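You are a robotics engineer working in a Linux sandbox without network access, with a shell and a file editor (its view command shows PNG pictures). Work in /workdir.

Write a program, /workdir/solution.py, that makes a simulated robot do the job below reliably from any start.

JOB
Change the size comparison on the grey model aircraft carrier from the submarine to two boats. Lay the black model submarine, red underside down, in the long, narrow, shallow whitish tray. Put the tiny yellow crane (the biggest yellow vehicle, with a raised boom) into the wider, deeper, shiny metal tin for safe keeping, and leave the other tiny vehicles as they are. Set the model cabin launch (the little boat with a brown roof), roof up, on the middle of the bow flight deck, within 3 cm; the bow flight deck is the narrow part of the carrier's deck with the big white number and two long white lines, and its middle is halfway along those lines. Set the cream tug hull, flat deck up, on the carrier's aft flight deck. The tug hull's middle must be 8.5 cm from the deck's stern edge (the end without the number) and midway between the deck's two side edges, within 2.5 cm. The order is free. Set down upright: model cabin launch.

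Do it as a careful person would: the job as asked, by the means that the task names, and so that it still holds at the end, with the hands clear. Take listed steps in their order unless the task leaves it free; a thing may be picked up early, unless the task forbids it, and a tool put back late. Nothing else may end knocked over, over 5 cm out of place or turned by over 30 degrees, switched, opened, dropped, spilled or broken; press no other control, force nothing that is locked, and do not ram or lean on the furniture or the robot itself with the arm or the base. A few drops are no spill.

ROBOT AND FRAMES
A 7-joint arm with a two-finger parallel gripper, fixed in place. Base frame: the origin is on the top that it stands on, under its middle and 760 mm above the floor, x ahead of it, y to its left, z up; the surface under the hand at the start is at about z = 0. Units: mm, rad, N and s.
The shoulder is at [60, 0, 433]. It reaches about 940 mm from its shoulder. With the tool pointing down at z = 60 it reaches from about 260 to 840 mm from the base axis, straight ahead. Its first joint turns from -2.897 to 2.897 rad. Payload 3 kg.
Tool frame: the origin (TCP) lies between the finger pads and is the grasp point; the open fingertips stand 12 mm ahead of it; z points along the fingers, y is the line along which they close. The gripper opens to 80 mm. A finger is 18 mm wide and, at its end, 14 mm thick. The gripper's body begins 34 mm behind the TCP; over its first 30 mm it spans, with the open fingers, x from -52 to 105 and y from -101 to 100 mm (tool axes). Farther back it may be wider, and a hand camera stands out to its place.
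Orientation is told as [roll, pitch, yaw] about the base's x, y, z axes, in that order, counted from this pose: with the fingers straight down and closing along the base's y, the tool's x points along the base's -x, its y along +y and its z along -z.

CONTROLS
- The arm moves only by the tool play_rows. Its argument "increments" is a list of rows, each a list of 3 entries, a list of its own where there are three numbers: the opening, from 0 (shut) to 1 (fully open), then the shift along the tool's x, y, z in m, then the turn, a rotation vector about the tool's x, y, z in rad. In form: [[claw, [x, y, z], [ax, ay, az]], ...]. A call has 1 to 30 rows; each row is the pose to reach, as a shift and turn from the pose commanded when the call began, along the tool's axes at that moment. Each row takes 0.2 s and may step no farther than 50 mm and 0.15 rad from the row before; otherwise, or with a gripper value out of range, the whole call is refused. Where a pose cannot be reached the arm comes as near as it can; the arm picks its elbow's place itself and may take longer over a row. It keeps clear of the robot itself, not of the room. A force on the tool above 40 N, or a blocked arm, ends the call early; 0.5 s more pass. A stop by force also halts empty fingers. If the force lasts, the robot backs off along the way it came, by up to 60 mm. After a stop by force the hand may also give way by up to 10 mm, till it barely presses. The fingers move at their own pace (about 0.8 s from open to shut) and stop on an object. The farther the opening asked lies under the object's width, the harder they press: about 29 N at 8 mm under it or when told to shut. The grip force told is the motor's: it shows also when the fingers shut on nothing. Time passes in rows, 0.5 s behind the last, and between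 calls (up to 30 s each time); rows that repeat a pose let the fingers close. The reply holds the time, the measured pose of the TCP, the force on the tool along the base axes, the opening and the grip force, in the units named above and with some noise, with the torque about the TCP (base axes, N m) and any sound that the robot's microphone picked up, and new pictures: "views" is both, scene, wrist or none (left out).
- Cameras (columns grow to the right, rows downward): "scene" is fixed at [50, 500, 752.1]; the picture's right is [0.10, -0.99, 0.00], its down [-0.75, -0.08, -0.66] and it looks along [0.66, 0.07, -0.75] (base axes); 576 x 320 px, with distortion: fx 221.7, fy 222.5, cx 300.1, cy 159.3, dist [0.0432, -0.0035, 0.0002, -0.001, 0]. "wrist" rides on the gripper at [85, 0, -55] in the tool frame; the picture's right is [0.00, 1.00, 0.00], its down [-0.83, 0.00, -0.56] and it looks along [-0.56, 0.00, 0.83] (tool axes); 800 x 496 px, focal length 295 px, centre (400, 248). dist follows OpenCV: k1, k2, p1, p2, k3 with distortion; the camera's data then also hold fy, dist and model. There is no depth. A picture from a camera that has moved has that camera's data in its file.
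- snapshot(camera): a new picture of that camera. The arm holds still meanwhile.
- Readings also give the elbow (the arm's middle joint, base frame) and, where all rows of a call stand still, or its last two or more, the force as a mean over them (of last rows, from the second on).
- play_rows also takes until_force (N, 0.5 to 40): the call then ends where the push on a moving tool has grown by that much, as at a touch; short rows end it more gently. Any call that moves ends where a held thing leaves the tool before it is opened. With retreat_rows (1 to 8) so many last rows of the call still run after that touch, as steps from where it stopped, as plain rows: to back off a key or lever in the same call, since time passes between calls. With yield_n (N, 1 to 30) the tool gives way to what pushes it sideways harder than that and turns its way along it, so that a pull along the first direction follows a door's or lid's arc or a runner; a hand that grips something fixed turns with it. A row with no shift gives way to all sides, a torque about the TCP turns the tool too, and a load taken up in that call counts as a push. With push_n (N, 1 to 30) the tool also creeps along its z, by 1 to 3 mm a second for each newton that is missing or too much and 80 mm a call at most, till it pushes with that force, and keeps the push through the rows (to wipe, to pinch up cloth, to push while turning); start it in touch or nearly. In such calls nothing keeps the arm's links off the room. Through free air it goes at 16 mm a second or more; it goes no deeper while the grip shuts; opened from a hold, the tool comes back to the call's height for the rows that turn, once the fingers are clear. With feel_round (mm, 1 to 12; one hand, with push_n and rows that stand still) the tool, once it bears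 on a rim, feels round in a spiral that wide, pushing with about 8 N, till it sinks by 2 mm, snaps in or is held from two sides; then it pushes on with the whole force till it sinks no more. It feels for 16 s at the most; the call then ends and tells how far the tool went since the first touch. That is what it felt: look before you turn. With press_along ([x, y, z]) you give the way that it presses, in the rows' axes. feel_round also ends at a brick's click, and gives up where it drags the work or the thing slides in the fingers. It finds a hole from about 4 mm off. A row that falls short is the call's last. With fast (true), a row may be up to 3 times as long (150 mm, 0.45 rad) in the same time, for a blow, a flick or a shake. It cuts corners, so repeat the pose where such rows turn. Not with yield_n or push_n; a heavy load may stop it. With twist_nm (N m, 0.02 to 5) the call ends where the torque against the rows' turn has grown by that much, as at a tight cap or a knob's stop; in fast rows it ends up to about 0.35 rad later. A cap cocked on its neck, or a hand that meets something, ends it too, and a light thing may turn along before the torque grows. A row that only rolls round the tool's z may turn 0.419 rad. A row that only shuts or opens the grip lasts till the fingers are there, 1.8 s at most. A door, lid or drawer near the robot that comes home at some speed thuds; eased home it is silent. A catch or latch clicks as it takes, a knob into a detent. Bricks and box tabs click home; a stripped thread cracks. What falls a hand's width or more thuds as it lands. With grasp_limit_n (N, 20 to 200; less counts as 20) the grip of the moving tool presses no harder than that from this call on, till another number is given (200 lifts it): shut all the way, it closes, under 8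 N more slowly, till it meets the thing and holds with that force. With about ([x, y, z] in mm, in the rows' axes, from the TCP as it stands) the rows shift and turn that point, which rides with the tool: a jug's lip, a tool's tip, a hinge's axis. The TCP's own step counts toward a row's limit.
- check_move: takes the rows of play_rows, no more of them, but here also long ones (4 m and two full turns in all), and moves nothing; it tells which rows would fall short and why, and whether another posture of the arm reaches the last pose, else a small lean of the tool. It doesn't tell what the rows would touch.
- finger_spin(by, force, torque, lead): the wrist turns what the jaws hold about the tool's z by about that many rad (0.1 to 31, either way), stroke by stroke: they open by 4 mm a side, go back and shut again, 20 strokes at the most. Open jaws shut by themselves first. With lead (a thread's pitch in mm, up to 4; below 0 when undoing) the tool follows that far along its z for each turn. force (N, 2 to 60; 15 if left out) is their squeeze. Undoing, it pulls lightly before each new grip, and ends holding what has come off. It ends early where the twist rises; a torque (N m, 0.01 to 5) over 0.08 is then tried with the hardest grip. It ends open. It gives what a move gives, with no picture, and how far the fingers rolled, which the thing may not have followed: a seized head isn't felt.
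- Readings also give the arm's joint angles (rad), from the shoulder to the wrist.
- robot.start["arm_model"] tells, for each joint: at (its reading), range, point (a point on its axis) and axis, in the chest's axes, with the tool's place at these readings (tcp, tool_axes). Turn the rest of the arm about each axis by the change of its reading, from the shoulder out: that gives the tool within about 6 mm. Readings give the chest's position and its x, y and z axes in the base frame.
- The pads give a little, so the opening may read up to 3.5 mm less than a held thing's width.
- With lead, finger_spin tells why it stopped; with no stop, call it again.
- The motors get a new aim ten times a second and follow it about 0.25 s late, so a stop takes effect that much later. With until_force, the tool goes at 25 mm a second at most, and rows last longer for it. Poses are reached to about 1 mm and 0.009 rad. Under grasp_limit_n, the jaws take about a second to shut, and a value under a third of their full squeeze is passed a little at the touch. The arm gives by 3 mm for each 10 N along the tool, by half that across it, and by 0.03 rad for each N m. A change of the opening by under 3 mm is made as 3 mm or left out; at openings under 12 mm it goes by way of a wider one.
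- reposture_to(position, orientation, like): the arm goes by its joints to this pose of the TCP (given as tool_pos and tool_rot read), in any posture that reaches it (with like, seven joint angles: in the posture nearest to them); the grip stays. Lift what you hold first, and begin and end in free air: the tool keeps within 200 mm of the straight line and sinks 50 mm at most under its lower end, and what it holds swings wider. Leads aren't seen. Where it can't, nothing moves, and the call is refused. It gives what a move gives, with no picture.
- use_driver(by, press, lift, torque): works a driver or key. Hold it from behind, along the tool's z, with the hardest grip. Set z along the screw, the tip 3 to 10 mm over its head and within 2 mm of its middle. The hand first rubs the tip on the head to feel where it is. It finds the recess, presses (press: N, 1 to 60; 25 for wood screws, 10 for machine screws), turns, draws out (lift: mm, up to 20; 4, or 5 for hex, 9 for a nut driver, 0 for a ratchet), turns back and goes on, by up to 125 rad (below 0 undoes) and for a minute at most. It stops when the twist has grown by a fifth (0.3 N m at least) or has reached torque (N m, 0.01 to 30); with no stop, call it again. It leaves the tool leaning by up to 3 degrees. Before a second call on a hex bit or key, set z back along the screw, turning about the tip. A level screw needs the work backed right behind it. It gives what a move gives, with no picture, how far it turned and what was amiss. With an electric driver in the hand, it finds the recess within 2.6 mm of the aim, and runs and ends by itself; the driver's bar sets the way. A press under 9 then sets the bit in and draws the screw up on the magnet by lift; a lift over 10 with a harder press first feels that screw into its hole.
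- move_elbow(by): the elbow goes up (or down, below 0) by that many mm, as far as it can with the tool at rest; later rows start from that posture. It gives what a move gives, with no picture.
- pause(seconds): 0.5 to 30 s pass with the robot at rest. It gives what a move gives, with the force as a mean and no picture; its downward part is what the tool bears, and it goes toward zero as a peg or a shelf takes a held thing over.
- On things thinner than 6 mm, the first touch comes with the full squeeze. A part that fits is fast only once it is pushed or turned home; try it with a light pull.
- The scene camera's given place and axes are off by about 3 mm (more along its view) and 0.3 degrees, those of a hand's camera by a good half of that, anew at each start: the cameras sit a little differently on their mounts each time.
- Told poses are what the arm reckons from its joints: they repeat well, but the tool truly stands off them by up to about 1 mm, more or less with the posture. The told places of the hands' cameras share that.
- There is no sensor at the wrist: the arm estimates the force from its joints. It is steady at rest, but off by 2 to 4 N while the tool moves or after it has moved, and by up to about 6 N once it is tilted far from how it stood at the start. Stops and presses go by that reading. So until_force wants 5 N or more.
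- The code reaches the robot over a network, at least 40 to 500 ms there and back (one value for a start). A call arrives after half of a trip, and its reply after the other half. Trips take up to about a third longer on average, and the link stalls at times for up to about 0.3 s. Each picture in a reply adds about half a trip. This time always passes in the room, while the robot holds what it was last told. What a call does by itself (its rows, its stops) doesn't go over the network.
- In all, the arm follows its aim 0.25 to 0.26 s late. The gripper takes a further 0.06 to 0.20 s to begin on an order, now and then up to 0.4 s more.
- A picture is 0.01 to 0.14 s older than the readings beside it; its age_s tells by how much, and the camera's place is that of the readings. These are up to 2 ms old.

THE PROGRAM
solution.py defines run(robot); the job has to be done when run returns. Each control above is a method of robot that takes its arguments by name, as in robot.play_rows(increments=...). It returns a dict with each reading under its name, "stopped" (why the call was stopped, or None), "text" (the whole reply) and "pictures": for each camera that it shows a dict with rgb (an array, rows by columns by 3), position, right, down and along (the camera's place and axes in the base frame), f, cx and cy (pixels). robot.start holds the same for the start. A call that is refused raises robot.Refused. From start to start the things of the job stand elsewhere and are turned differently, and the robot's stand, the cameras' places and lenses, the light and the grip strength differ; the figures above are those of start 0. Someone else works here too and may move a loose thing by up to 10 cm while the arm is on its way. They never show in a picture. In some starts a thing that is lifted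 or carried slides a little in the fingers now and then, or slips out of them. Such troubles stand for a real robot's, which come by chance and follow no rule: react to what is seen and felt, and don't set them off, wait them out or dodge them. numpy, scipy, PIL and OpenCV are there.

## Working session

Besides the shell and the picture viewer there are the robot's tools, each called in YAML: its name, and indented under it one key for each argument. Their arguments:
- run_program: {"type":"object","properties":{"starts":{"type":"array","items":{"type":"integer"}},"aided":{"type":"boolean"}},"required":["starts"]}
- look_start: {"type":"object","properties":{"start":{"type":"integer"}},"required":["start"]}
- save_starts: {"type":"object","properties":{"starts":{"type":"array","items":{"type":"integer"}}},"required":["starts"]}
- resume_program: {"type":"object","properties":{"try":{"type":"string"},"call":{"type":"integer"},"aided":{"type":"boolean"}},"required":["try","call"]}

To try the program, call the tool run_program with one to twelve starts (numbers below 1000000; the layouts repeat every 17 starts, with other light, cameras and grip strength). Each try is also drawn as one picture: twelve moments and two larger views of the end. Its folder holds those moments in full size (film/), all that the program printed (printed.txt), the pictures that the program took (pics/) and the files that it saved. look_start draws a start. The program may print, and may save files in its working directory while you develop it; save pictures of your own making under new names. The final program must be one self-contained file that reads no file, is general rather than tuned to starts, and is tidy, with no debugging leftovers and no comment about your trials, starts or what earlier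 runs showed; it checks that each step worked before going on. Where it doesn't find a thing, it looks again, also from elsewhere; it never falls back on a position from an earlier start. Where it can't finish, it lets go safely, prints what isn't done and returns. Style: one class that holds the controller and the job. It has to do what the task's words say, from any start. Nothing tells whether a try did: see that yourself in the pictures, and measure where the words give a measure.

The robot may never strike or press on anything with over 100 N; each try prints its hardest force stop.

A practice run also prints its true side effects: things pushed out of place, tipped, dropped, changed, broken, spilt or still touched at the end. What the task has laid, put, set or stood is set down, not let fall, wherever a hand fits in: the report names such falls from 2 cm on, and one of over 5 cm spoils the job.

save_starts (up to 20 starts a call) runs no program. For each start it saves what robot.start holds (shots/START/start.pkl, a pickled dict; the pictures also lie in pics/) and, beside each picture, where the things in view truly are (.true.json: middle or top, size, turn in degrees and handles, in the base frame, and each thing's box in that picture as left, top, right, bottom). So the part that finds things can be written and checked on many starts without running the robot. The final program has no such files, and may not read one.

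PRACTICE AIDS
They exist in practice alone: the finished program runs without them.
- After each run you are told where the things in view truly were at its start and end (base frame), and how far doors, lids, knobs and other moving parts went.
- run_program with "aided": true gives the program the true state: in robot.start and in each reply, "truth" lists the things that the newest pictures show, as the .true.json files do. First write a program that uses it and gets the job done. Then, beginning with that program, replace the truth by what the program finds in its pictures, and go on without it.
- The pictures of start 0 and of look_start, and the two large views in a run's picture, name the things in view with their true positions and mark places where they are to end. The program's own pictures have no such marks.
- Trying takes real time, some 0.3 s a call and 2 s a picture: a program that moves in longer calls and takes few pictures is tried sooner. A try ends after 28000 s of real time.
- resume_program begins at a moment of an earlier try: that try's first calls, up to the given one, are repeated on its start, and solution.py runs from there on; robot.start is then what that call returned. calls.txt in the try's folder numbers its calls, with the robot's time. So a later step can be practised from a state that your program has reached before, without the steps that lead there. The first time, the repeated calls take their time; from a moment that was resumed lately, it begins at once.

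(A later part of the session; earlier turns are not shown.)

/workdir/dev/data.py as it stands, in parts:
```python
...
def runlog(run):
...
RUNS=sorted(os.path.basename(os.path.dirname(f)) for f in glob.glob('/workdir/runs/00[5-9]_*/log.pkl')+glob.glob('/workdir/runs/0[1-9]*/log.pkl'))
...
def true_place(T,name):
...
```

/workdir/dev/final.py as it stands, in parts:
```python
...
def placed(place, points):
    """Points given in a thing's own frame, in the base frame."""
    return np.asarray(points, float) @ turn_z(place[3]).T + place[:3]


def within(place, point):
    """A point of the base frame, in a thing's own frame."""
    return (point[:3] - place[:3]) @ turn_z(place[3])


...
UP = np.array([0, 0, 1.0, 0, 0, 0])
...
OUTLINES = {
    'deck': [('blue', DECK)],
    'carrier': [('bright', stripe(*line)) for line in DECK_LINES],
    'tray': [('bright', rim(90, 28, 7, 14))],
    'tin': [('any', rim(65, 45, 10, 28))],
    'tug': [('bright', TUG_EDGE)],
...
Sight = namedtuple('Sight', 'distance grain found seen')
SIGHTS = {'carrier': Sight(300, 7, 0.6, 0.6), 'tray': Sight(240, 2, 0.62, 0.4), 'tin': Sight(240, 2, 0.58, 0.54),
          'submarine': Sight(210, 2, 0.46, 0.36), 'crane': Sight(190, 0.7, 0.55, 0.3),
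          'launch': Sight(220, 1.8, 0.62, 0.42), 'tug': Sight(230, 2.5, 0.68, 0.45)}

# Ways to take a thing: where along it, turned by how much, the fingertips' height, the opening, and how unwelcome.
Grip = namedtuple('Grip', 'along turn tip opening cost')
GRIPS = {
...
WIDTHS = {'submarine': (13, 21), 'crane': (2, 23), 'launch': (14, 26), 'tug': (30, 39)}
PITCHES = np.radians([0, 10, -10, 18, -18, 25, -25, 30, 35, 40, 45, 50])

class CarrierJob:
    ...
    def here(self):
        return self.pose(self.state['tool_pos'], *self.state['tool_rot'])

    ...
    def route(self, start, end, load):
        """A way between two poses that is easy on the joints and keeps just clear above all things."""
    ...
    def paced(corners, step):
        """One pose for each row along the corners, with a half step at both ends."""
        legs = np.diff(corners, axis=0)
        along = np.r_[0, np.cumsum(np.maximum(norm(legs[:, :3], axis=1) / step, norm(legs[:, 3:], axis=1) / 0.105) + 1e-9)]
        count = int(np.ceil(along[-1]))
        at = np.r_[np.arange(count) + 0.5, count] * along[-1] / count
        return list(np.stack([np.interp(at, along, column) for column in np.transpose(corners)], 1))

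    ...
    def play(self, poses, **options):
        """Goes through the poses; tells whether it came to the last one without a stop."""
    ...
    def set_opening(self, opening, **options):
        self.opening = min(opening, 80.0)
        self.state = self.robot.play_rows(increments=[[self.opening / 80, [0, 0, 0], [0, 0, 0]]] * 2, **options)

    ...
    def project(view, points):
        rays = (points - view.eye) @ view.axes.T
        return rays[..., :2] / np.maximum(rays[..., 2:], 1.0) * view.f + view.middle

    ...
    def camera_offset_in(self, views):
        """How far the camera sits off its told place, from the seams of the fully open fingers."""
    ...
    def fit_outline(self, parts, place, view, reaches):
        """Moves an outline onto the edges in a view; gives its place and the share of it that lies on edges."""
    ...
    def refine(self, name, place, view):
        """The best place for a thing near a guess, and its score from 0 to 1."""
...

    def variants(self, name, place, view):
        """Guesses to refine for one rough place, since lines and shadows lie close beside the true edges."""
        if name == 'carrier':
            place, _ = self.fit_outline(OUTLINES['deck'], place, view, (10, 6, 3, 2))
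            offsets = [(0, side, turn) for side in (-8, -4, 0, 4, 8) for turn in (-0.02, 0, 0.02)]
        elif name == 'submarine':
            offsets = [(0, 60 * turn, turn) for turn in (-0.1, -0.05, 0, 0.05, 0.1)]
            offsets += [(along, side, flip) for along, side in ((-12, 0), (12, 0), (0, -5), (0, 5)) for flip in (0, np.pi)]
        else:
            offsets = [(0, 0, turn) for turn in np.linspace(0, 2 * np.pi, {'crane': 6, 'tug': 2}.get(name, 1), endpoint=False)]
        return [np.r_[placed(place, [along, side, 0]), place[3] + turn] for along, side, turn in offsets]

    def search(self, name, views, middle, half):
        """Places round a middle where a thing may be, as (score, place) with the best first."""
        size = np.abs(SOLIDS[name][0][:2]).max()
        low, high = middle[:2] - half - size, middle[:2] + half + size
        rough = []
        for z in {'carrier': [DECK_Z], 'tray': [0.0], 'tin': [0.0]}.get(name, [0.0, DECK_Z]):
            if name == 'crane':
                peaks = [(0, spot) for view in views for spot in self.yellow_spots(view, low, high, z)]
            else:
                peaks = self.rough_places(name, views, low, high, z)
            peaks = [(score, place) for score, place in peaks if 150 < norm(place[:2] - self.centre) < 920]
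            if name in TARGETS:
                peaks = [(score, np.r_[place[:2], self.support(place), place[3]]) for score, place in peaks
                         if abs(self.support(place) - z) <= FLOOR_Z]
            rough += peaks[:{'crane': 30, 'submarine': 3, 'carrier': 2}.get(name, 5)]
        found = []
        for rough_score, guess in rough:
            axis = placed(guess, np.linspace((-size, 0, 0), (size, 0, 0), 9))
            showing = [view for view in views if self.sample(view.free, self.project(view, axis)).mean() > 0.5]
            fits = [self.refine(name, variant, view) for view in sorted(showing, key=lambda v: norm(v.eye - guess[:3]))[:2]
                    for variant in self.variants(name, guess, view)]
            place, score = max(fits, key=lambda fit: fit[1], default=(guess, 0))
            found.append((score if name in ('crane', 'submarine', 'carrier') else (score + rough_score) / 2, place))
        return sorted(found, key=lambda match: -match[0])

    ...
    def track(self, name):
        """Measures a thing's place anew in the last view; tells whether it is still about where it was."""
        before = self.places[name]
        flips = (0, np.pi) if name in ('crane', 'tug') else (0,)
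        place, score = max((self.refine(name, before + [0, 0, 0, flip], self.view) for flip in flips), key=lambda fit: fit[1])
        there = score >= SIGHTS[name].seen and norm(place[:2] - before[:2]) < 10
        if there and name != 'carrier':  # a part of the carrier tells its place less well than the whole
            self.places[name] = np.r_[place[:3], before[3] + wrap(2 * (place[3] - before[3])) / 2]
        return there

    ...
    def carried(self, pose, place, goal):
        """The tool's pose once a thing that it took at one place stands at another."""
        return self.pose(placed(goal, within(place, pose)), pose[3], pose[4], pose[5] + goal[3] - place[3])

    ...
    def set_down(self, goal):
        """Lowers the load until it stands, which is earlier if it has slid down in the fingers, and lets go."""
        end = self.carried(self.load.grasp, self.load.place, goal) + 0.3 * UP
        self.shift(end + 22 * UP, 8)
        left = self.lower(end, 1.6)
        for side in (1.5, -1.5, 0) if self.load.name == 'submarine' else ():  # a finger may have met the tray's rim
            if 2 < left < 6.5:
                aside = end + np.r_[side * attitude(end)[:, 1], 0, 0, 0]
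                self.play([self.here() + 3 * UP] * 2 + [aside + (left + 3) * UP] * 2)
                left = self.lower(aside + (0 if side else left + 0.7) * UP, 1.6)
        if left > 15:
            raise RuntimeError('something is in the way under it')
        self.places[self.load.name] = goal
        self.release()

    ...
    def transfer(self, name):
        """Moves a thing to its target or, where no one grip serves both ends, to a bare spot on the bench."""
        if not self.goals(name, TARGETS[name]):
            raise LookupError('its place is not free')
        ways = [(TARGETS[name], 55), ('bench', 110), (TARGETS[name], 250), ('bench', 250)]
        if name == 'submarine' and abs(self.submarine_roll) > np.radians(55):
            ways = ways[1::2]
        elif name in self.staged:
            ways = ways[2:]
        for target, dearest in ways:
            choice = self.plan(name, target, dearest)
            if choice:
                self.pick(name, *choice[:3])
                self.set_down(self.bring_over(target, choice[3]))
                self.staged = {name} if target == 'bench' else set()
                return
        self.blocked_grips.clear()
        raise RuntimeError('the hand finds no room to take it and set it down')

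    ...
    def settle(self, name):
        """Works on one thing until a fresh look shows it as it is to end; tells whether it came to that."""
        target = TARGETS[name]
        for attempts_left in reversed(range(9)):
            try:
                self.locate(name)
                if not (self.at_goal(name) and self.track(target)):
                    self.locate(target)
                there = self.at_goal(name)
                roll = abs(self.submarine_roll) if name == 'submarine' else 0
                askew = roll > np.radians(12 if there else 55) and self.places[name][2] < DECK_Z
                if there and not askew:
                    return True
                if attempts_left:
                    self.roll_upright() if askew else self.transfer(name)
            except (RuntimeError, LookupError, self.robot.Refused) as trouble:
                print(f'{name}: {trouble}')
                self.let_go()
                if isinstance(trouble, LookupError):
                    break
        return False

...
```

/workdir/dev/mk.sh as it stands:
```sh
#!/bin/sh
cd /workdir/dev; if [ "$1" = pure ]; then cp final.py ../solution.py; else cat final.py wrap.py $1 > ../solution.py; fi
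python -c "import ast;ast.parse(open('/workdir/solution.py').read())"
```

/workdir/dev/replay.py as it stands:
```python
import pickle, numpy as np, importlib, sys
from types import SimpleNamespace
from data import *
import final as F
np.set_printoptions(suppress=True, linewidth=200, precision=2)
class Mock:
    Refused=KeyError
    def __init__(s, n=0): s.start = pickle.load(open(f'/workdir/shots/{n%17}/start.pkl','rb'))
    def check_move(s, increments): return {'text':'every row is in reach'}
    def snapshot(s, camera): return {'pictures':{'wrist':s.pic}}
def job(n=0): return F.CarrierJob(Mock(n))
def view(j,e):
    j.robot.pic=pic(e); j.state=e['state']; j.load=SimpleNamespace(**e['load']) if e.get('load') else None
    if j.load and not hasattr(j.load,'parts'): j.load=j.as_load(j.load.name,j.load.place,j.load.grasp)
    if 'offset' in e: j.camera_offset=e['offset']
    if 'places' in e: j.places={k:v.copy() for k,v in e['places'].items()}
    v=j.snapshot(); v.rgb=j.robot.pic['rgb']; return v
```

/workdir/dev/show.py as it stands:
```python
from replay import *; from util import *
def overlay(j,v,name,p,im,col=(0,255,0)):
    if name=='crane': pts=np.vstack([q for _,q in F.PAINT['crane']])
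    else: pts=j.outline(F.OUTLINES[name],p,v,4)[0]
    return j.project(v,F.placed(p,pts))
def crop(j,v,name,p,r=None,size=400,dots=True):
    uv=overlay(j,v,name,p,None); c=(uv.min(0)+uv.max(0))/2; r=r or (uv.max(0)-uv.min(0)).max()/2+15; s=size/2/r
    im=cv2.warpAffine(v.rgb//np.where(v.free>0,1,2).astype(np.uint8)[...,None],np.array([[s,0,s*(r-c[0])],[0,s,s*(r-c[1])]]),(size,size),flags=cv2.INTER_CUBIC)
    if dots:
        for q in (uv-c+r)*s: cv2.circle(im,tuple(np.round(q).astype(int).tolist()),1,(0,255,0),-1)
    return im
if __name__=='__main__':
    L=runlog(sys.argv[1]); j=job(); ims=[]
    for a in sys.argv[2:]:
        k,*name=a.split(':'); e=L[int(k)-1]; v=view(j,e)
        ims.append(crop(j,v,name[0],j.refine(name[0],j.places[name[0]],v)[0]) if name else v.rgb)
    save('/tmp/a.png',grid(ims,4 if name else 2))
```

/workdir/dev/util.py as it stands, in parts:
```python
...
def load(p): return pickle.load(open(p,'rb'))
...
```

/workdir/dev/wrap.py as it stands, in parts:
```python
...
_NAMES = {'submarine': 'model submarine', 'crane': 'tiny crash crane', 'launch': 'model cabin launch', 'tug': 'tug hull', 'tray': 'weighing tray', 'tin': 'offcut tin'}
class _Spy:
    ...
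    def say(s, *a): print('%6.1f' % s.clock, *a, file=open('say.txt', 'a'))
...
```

```bash
cd /workdir/dev; python summ.py 012 | cut -c1-190
```

```text
== 012_start13  191.4
     51.2    check lower left 0.3
     54.4    check lower left 0.1
     60.8    STOP row 12: the held thing left the tool; the commanded pose is [341.1, -100.6, 72.9] [0.0, -1.4, 1.1] 0.0 None
     60.8 LET_GO RuntimeError('it slipped out of the fingers') None
     62.9    TRUTH moved model submarine [380.0, -149.0, 16.0] -134.0 -> [385.0, -154.0, 17.0] -134.0 9
     80.2    check lower left -0.8
     83.2    check lower left 0.7
     90.0    TRUTH offset 2.0
     95.4    STOP row 14: touch [328.7, -93.1, 25.6] [1.3, -0.7, 4.6] 17.2 None
     96.8    STOP row 4: touche [328.8, -93.0, 25.4] [1.9, -1.6, 4.1] 17.2 None
     96.8    check lower left 4.1
    100.2    STOP row 6: touche [328.0, -92.3, 25.9] [1.7, 0.4, 3.8] 17.2 None
    101.7    STOP row 4: touche [327.8, -92.8, 25.7] [1.6, 0.8, 5.2] 17.2 None
    101.7    check lower left 4.4
    105.3    STOP row 6: touche [330.7, -94.2, 23.8] [-0.2, -0.1, 3.2] 17.2 None
    106.7    STOP row 3: touche [329.7, -94.3, 23.9] [0.5, 1.1, 4.9] 17.2 None
    106.7    check lower left 2.6
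    109.5    check lower left 1.1
    120.3    roll 14
    120.3 track#18 tray False 0.37 d 2.4 err [-0.8 -1.6  0. ] 2° tilt None
    123.8 ROLL_UPRIGHT
    132.4    STOP row 11: touch [318.8, -105.9, 34.4] [0.9, 1.5, -0.3] 0.0 None
    163.1    check lower left -0.3
    166.1    check lower left 0.5
    189.8    STOP row 15: touch [490.8, 92.4, 24.5] [-0.1, 0.3, 3.3] 4.0 None
    191.4    STOP row 4: touche [490.6, 92.1, 24.3] [1.0, 1.4, 1.4] 4.0 None
    191.4    check lower left 4.8
== 012_start41  200.7
     48.3    TRUTH moved model submarine [619.0, 215.0, 99.0] -87.0 -> [639.0, 265.0, 97.0] -92.0 50
     48.3    check lower left 0.0
     48.3 track#9 submarine False 0.00 d 2.0 err [-49.8  17.6   6. ] 5° tilt 50
     48.3 LET_GO RuntimeError('it does not show where it was') None
  BAD   53.1 search#10 submarine 1 0.56 [646.3  264.01  82.     1.54] err [-0.7 -7.3  6. ] 0° tilt 50 rival ['0.51', '0.21'] cpu 2.5
  BAD   57.0 search#11 submarine 1 0.48 [646.12 262.81  82.     1.53] err [-1.9 -7.2  6. ] 0° tilt 50 rival ['0.38', '0.28'] cpu 2.5
     57.0    roll -63
     62.8 plan submarine bench 110 (array([ 6. ,  0. ,  4.5, 34. ,  0. ]), 0, 0, array([342.1, 388.5,   0. ,   0.9])) cpu 0.4
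     70.0    check lower left 0.0
     73.0    check lower left 0.0
     80.0    TRUTH offset -2.0
     85.6    check lower left 0.8
  BAD   93.5 search#16 submarine 1 0.66 [344.6  388.49   0.     0.95] err [ 0.5 -6.6  6. ] 0° tilt 46 rival ['0.12', '0.00'] cpu 1.9
     93.5    roll -59
     97.8 ROLL_UPRIGHT
    106.1    STOP row 10: touch [335.3, 383.1, 31.0] [-0.9, -0.6, 0.3] 0.0 None
    109.8    TRUTH moved model submarine [339.0, 392.0, 15.0] -126.0 -> [352.0, 382.0, 17.0] -126.0 12
    115.5    roll 18
    126.1    check lower left -0.6
    128.9    check lower left 0.5
    136.2    TRUTH offset -2.0
    141.3    STOP row 14: touch [292.4, 176.1, 25.7] [-1.5, -1.3, -1.2] 17.2 None
    142.7    check lower left 0.3
    171.8    check lower left -0.2
    174.5    check lower left 0.0
    199.3    STOP row 14: touch [206.4, 452.0, 23.7] [-0.1, -2.4, 1.2] 4.0 None
    200.7    STOP row 3: touche [206.4, 452.1, 23.7] [-0.6, -2.6, 0.8] 4.0 None
    200.7    check lower left 5.1
== 012_start45  149.8
     43.2    TRUTH moved model submarine [619.0, 215.0, 99.0] -87.0 -> [632.0, 289.0, 98.0] -89.0 32
     43.2    TRUTH moved model submarine [632.0, 289.0, 98.0] -89.0 -> [633.0, 293.0, 98.0] -89.0 31
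     43.2 track#8 submarine False 0.00 d 1.0 err [-77.8  14.7   5. ] 3° tilt 31
     43.2 LET_GO RuntimeError('it does not show where it was') None
     45.6    TRUTH moved model submarine [633.0, 293.0, 98.0] -89.0 -> [637.0, 293.0, 99.0] -89.0 16
  BAD   54.8 search#11 tray 1 0.63 [330.7  233.86   0.     1.57] err [-1.1 -4.7  0. ] 0° tilt None rival ['0.53', '0.40'] cpu 0.4
     61.0    check lower left 0.8
     63.7    check lower left -1.4
     71.2    TRUTH offset 2.0
     75.9    STOP row 13: touch [330.5, 218.4, 26.1] [-0.8, 0.4, 1.1] 17.3 None
     77.3    STOP row 4: touche [330.9, 218.0, 26.1] [0.2, 2.4, 1.6] 17.3 None
     77.3    check lower left 6.2
     80.2    STOP row 5: touche [329.5, 218.4, 26.2] [-0.6, 2.3, 0.5] 17.3 None
     81.6    STOP row 4: touche [329.4, 217.8, 26.1] [-1.3, 1.0, 0.7] 17.3 None
     81.6    check lower left 6.2
     84.6    STOP row 6: touche [332.9, 218.3, 26.2] [0.3, 0.7, 1.6] 17.3 None
     86.0    STOP row 4: touche [332.8, 217.7, 26.2] [0.9, -0.3, 1.4] 17.3 None
     86.0    check lower left 6.3
     88.5    check lower left 0.2
     90.0    TRUTH moved model submarine [329.0, 236.0, 26.0] -90.0 -> [330.0, 235.0, 21.0] -91.0 1
     96.5 track#16 tray False 0.37 d 1.7 err [-0.4 -5.6  0. ] -1° tilt None
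    117.3    check lower left 0.1
    120.0    check lower left 0.2
    148.5    STOP row 14: touch [389.7, 462.1, 24.1] [0.4, -1.2, 0.5] 3.8 None
    149.8    STOP row 4: touche [390.2, 461.7, 24.0] [0.4, -2.1, 0.9] 3.8 None
    149.8    check lower left 4.9
== 012_start46  123.0
     47.2    check lower left -0.1
     49.9    check lower left 0.1
     57.8    TRUTH offset 2.0
     62.9    check lower left -0.0
     89.7    check lower left -0.2
     92.3    check lower left -0.2
    123.0    check lower left -0.1
('carrier', 'close') min [0.84, 0.85, 0.87] rival [0.19, 0.21]
('carrier', 'survey') min [0.83, 0.87, 0.91] rival [0.22, 0.23]
('crane', 'close') min [0.76, 0.78, 0.85] rival [0.33, 0.33]
('crane', 'track') min [0.15, 0.35, 0.44] rival 
('launch', 'survey') min [0.77, 0.78, 0.82] rival [0.62, 0.62]
('submarine', 'close') min [0.52, 0.63, 0.69] rival [0.25, 0.36]
('submarine', 'track') min [0.44, 0.49, 0.51] rival 
('tin', 'close') min [0.61, 0.64, 0.7] rival [0.63, 0.64]
('tin', 'survey') min [0.69, 0.74, 0.78] rival [0.55, 0.57]
('tin', 'track') min [0.67, 0.69, 0.69] rival 
('tray', 'close') min [0.63, 0.75, 0.76] rival [0.54, 0.64]
('tray', 'survey') min [0.63, 0.65, 0.66] rival [0.62, 0.63]
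('tray', 'track') min [0.51, 0.75, 0.78] rival 
('tug', 'survey') min [0.81, 0.87, 0.87] rival [0.61, 0.61]
```

```bash
cd /workdir/dev; grep -E "tray|tin " ../runs/012_start45/say.txt | cut -c1-150; grep -E "tin " ../runs/012_start13/say.txt ../runs/012_start41/say.txt| cut -c1-180; python show.py 012_start45 11:tray 15:tray 16:tray 17:tray
```

```text
  10.4 search#4 tray 4 0.78 [327.14 235.29   0.     1.57] err [ 0.3 -1.1  0. ] 0° tilt None rival ['0.62', '0.55'] cpu 4.3
  10.4 search#4 tin 4 0.74 [389.97 462.84   0.     2.93] err [0.6 2.  0. ] 179° tilt 0 rival ['0.57', '0.55'] cpu 2.7
  39.9 search#7 tray 1 0.63 [328.03 234.47   0.     1.56] err [-0.5 -2.   0. ] 0° tilt None rival ['0.40', '0.37'] cpu 0.4
  39.9 plan submarine tray 55 (array([ 6. ,  0. ,  4.5, 34. ,  0. ]), 0, 0, array([328. , 234.5,   4. ,   1.6])) cpu 0.2
  54.8 search#11 tray 1 0.63 [330.7  233.86   0.     1.57] err [-1.1 -4.7  0. ] 0° tilt None rival ['0.53', '0.40'] cpu 0.4
  54.8 plan submarine tray 55 (array([-16. ,   0. ,   4.5,  34. ,   6. ]), 0, 0, array([330.7, 233.9,   4. ,   1.6])) cpu 0.2
  70.1 track#15 tray True 0.51 d 2.4 err [-1.6 -7.1  0. ] 0° tilt None
  96.5 track#16 tray False 0.37 d 1.7 err [-0.4 -5.6  0. ] -1° tilt None
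  99.4 search#17 tray 1 0.86 [326.41 232.1    0.     1.58] err [-0.9 -0.4  0. ] 0° tilt None rival ['0.54', '0.50'] cpu 0.4
 105.3 search#19 tin 1 0.75 [389.12 461.44   0.     2.93] err [0.  0.5 0. ] -179° tilt 0 rival ['0.46', '0.45'] cpu 0.3
 105.3 plan crane tin 99 (array([-1. ,  0. ,  2.5, 23. ,  0. ]), 3, 0, array([389.1, 461.4,   4. ,   2.9])) cpu 0.1
 126.9 search#23 tin 1 0.74 [390.06 459.83   0.     2.93] err [ 1.3 -0.9  0. ] 179° tilt 0 rival ['0.64', '0.53'] cpu 0.3
 142.5 track#25 tin True 0.71 d 0.6 err [ 1.1 -0.3  0. ] 179° tilt 0
../runs/012_start13/say.txt:  11.7 search#4 tin 4 0.69 [481.63  97.28   0.     2.67] err [-4.4 -1.2  0. ] -176° tilt 0 rival ['0.55', '0.54'] cpu 2.5
../runs/012_start13/say.txt: 151.6 search#22 tin 1 0.64 [486.68  95.     0.     2.61] err [ 1.1 -0.5  0. ] -179° tilt 0 rival ['0.39', '0.38'] cpu 0.3
../runs/012_start13/say.txt: 151.6 plan crane tin 99 (array([-1. ,  0. ,  2.5, 23. ,  0. ]), 3, 0, array([486.7,  95. ,   4. ,   2.6])) cpu 0.1
../runs/012_start13/say.txt: 173.5 search#26 tin 1 0.71 [482.97  97.38   0.     2.61] err [-3.3 -0.4  0. ] -179° tilt 0 rival ['0.41', '0.39'] cpu 0.3
../runs/012_start13/say.txt: 182.9 track#28 tin True 0.67 d 3.3 err [-0.4 -1.9  0. ] -179° tilt 0
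../runs/012_start41/say.txt:  11.1 search#4 tin 4 0.78 [204.82 455.99   0.     1.71] err [-2.3 -1.9  0. ] -179° tilt 0 rival ['0.55', '0.53'] cpu 2.7
../runs/012_start41/say.txt: 159.9 search#26 tin 1 0.72 [206.66 454.67   0.     1.71] err [-0.7 -0.2  0. ] 179° tilt 0 rival ['0.41', '0.38'] cpu 0.3
../runs/012_start41/say.txt: 159.9 plan crane tin 99 (array([-1. ,  0. ,  2.5, 23. ,  0. ]), 0, 0, array([206.7, 454.7,   4. ,   1.7])) cpu 0.1
../runs/012_start41/say.txt: 182.2 search#30 tin 1 0.70 [206.61 454.48   0.     1.72] err [-0.5 -0.3  0. ] -179° tilt 0 rival ['0.63', '0.49'] cpu 0.3
../runs/012_start41/say.txt: 192.9 track#32 tin True 0.69 d 1.0 err [ 0.4 -0.6  0. ] -179° tilt 0
```

View /tmp/a.png

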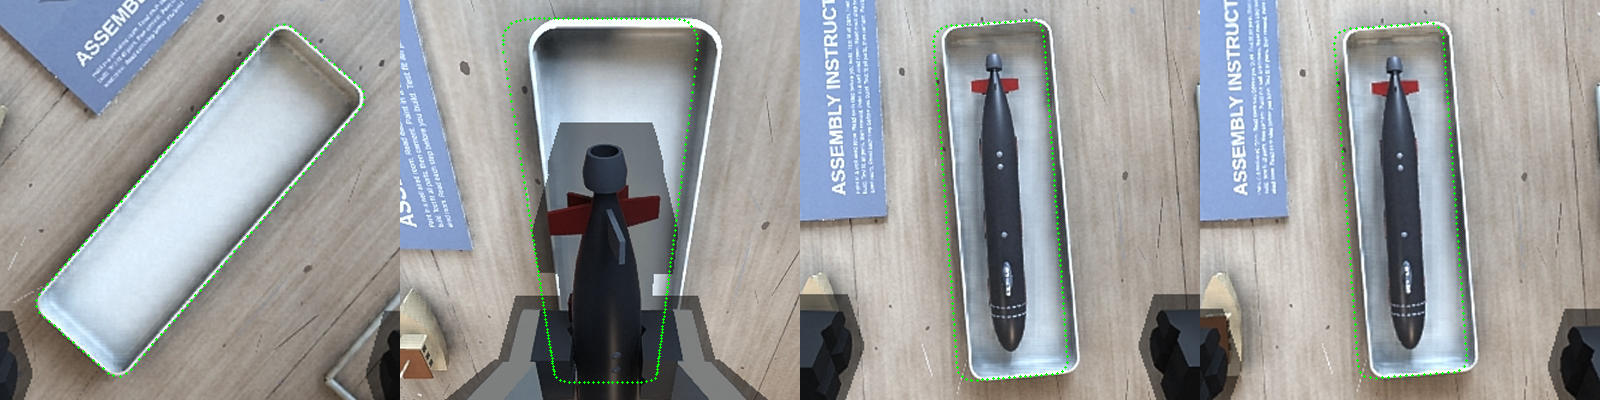

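```bash
cd /workdir/dev; python - <<'E'
s=open('final.py').read()
def rep(a,b,n=1):
    global s
    assert s.count(a)==n,(a,s.count(a)); s=s.replace(a,b)
a=s.index("    def variants(self, name, place, view):"); b=s.index("    def search(self")
s=s[:a]+'''    def best_fit(self, name, place, view, nudges):
        """The best fit from several nearby guesses, since lines and shadows lie close beside the true edges."""
        guesses = [np.r_[placed(place, [along, side, 0]), place[3] + turn] for along, side, turn in nudges]
        return max((self.refine(name, guess, view) for guess in guesses), key=lambda fit: fit[1])

'''+s[b:]
rep("""            fits = [self.refine(name, variant, view) for view in sorted(showing, key=lambda v: norm(v.eye - guess[:3]))[:2]
                    for variant in self.variants(name, guess, view)]
""","""            fits = []
            for view in sorted(showing, key=lambda view: norm(view.eye - guess[:3]))[:2]:
                start = self.fit_outline(OUTLINES['deck'], guess, view, (10, 6, 3, 2))[0] if name == 'carrier' else guess
                fits.append(self.best_fit(name, start, view, NUDGES[name] + WIDER_NUDGES.get(name, [])))
""")
rep("""        flips = (0, np.pi) if name in ('crane', 'tug') else (0,)
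        place, score = max((self.refine(name, before + [0, 0, 0, flip], self.view) for flip in flips), key=lambda fit: fit[1])
""","""        place, score = self.best_fit(name, before, self.view, NUDGES[name])
""")
rep("""
# Ways to take a thing""","""
# Guesses to start a fit from, as (along, across, turn): for a thing seen before, and more for one sought anew.
SIDEWAYS, BOTH_WAYS = [(0, 0, 0), (0, 4, 0), (0, -4, 0)], [(0, 0, 0), (0, 0, np.pi)]
NUDGES = {'carrier': SIDEWAYS, 'tray': SIDEWAYS, 'tin': SIDEWAYS + [(4, 0, 0), (-4, 0, 0)],
          'submarine': [(0, 0, 0)], 'crane': BOTH_WAYS, 'launch': [(0, 0, 0)], 'tug': BOTH_WAYS}
WIDER_NUDGES = {
    'carrier': [(0, side, turn) for side in (-8, -3, 3, 8) for turn in (-0.02, 0, 0.02)],
    'submarine': [(0, 60 * turn, turn) for turn in (-0.1, -0.05, 0.05, 0.1)] + [
        (along, side, flip) for along, side in ((-12, 0), (12, 0), (0, -5), (0, 5)) for flip in (0, np.pi)],
    'crane': [(0, 0, turn) for turn in np.radians([60, 120, 240, 300])],
}

# Ways to take a thing""")
open('final.py','w').write(s)
E
cat > r12.py <<'E'
# offline: locate views, errors and scores
from replay import *
from collections import defaultdict
import time
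R=defaultdict(list)
for run in [r for r in RUNS if r[:3]>=sys.argv[1]]:
    L=runlog(run); j=job(); off=j.camera_offset_in([view(j,dict(e,offset=np.zeros(3))) for e in L[:4]]); cnt=defaultdict(int)
    for i,e in enumerate(L):
        st,_,name=e['tag'].partition(':')
        if st!='locate' or name not in sys.argv or 'file' not in e: continue
        cnt[name]+=1
        if cnt[name]>3: continue
        v=view(j,dict(e,offset=off))
        try: t=true_place(e['truth'],name)
        except KeyError: continue
        if name=='launch': t=np.r_[F.placed(t,[-4,0,0]),t[3]]
        if np.abs(j.project(v,t[:3])-[400,248]).max()>170: continue
        t0=time.process_time(); r=j.search(name,[v],t,130); t0=time.process_time()-t0
        if not r: print(run,i+1,name,'none'); continue
        err=F.within(t,r[0][1])[:2]; riv=[a for a,p in r[1:] if np.linalg.norm(p[:2]-r[0][1][:2])>15]; far=[a for a,p in r[1:] if np.linalg.norm(p[:2]-r[0][1][:2])>100]
        if abs(err[1])>2.5 or abs(err[0])>4: print(run,i+1,name,'%.2f'%r[0][0],err)
        R[name].append((r[0][0],max(riv,default=0),max(far,default=0),*np.abs(err),t0))
for k,r in R.items():
    r=np.array(r); print(k,len(r),'min',np.sort(r[:,0])[:4],'rival',np.sort(r[:,1])[-3:],'far',np.sort(r[:,2])[-3:],'gap',np.sort(r[:,0]-r[:,1])[:3],'err',r[:,3:].mean(0))
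E
python r12.py 008 tray tin carrier tug launch; python r10.py carrier tray tin
```

```text
carrier 62 min [0.83 0.84 0.84 0.84] rival [0.23 0.23 0.24] far [0.   0.   0.18] gap [0.65 0.66 0.66] err [0.8  0.81 0.75]
tray 36 min [0.75 0.75 0.75 0.75] rival [0.72 0.73 0.76] far [0.52 0.52 0.52] gap [0.1  0.11 0.11] err [0.88 0.55 0.43]
tin 29 min [0.66 0.66 0.68 0.7 ] rival [0.55 0.62 0.64] far [0.54 0.55 0.55] gap [0.1  0.14 0.16] err [1.02 0.89 0.34]
launch 54 min [0.78 0.81 0.81 0.81] rival [0.5  0.53 0.57] far [0.5  0.53 0.57] gap [0.31 0.31 0.33] err [0.39 0.58 0.12]
tug 52 min [0.71 0.72 0.74 0.74] rival [0.58 0.61 0.61] far [0.58 0.61 0.61] gap [0.17 0.21 0.23] err [0.97 0.7  0.4 ]
('carrier', 'launch') pos [0.49 0.82 0.84] 0.91 neg [0.53 0.55 0.59] err [1.1 0.6] [2.06 1.2 ]
('carrier', 'tug') pos [0.65 0.66 0.73] 0.77 neg [0.41 0.41 0.51] err [0.57 1.05] [1.24 3.67]
('tin', 'crane') pos [0.62 0.63 0.63] 0.67 neg [0.5  0.52 0.53] err [0.54 0.75] [1.91 1.97]
('tray', 'submarine') pos [0.87 0.87 0.87] 0.95 neg [0.93 0.95 0.96] err [1.04 0.42] [4.77 0.92]
```

```bash
cd /workdir/dev; python - <<'E'
s=open('final.py').read()
def rep(a,b,n=1):
    global s
    assert s.count(a)==n,(a,s.count(a)); s=s.replace(a,b)
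rep("'tray': Sight(240, 2, 0.62, 0.4), 'tin': Sight(240, 2, 0.58, 0.54)","'tray': Sight(240, 2, 0.62, 0.55), 'tin': Sight(240, 2, 0.6, 0.55)")
rep("'launch': Sight(220, 1.8, 0.62, 0.42), 'tug': Sight(230, 2.5, 0.68, 0.45)","'launch': Sight(220, 1.8, 0.66, 0.45), 'tug': Sight(230, 2.5, 0.66, 0.48)")
rep("if 2 < left < 6.5:","if 2 < left < 7.5:")
rep("abs(self.submarine_roll) > np.radians(55):","abs(self.submarine_roll) > ON_ITS_SIDE:")
rep("askew = roll > np.radians(12 if there else 55) and","askew = roll > (ASKEW if there else ON_ITS_SIDE) and")
rep("PITCHES = ","ASKEW, ON_ITS_SIDE = np.radians([12, 70])  # the submarine's roll: to put right in the tray; to put right before\nPITCHES = ")
open('final.py','w').write(s)
E
cat > x_drop.py <<'E'

class _X(_Dev):
    dropped = set()
    def bring_over(s, target, goal):
        name = s.load.name
        if name not in s.dropped and name in _DROP:
            s.dropped.add(name); rng = np.random.default_rng(int(_tm.time() * 1000) % 100000)
            path = s.paced(s.route(s.here(), s.carried(s.load.grasp, s.load.place, goal) + 50 * UP, s.load), 30)
            k = int(rng.uniform(0, 1) * len(path)) + 1; s.play(path[:k])
            s.robot.say('   TRUTH DROP', name, k, len(path), s.here().round(1))
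            s.set_opening(s.state['gripper_width'] + 5); s.set_opening(s.opening); s.set_opening(0)
        return super().bring_over(target, goal)
    def locate(s, name):
        try: super().locate(name)
        finally:
            if name in s.dropped and name in _NAMES: t = s.robot.truth[_NAMES[name]]; s.robot.say('   TRUTH now', name, t['centre'], t['yaw'], t.get('tilt'))
_DROP = ('submarine', 'crane', 'launch', 'tug')
def run(robot):
    np.set_printoptions(suppress=True, linewidth=200); _X.dropped = set()
    spy = _Spy(robot); spy.job = _X(spy); spy.job.run()
E
./mk.sh x_drop.py
```

```text
(no output)
```

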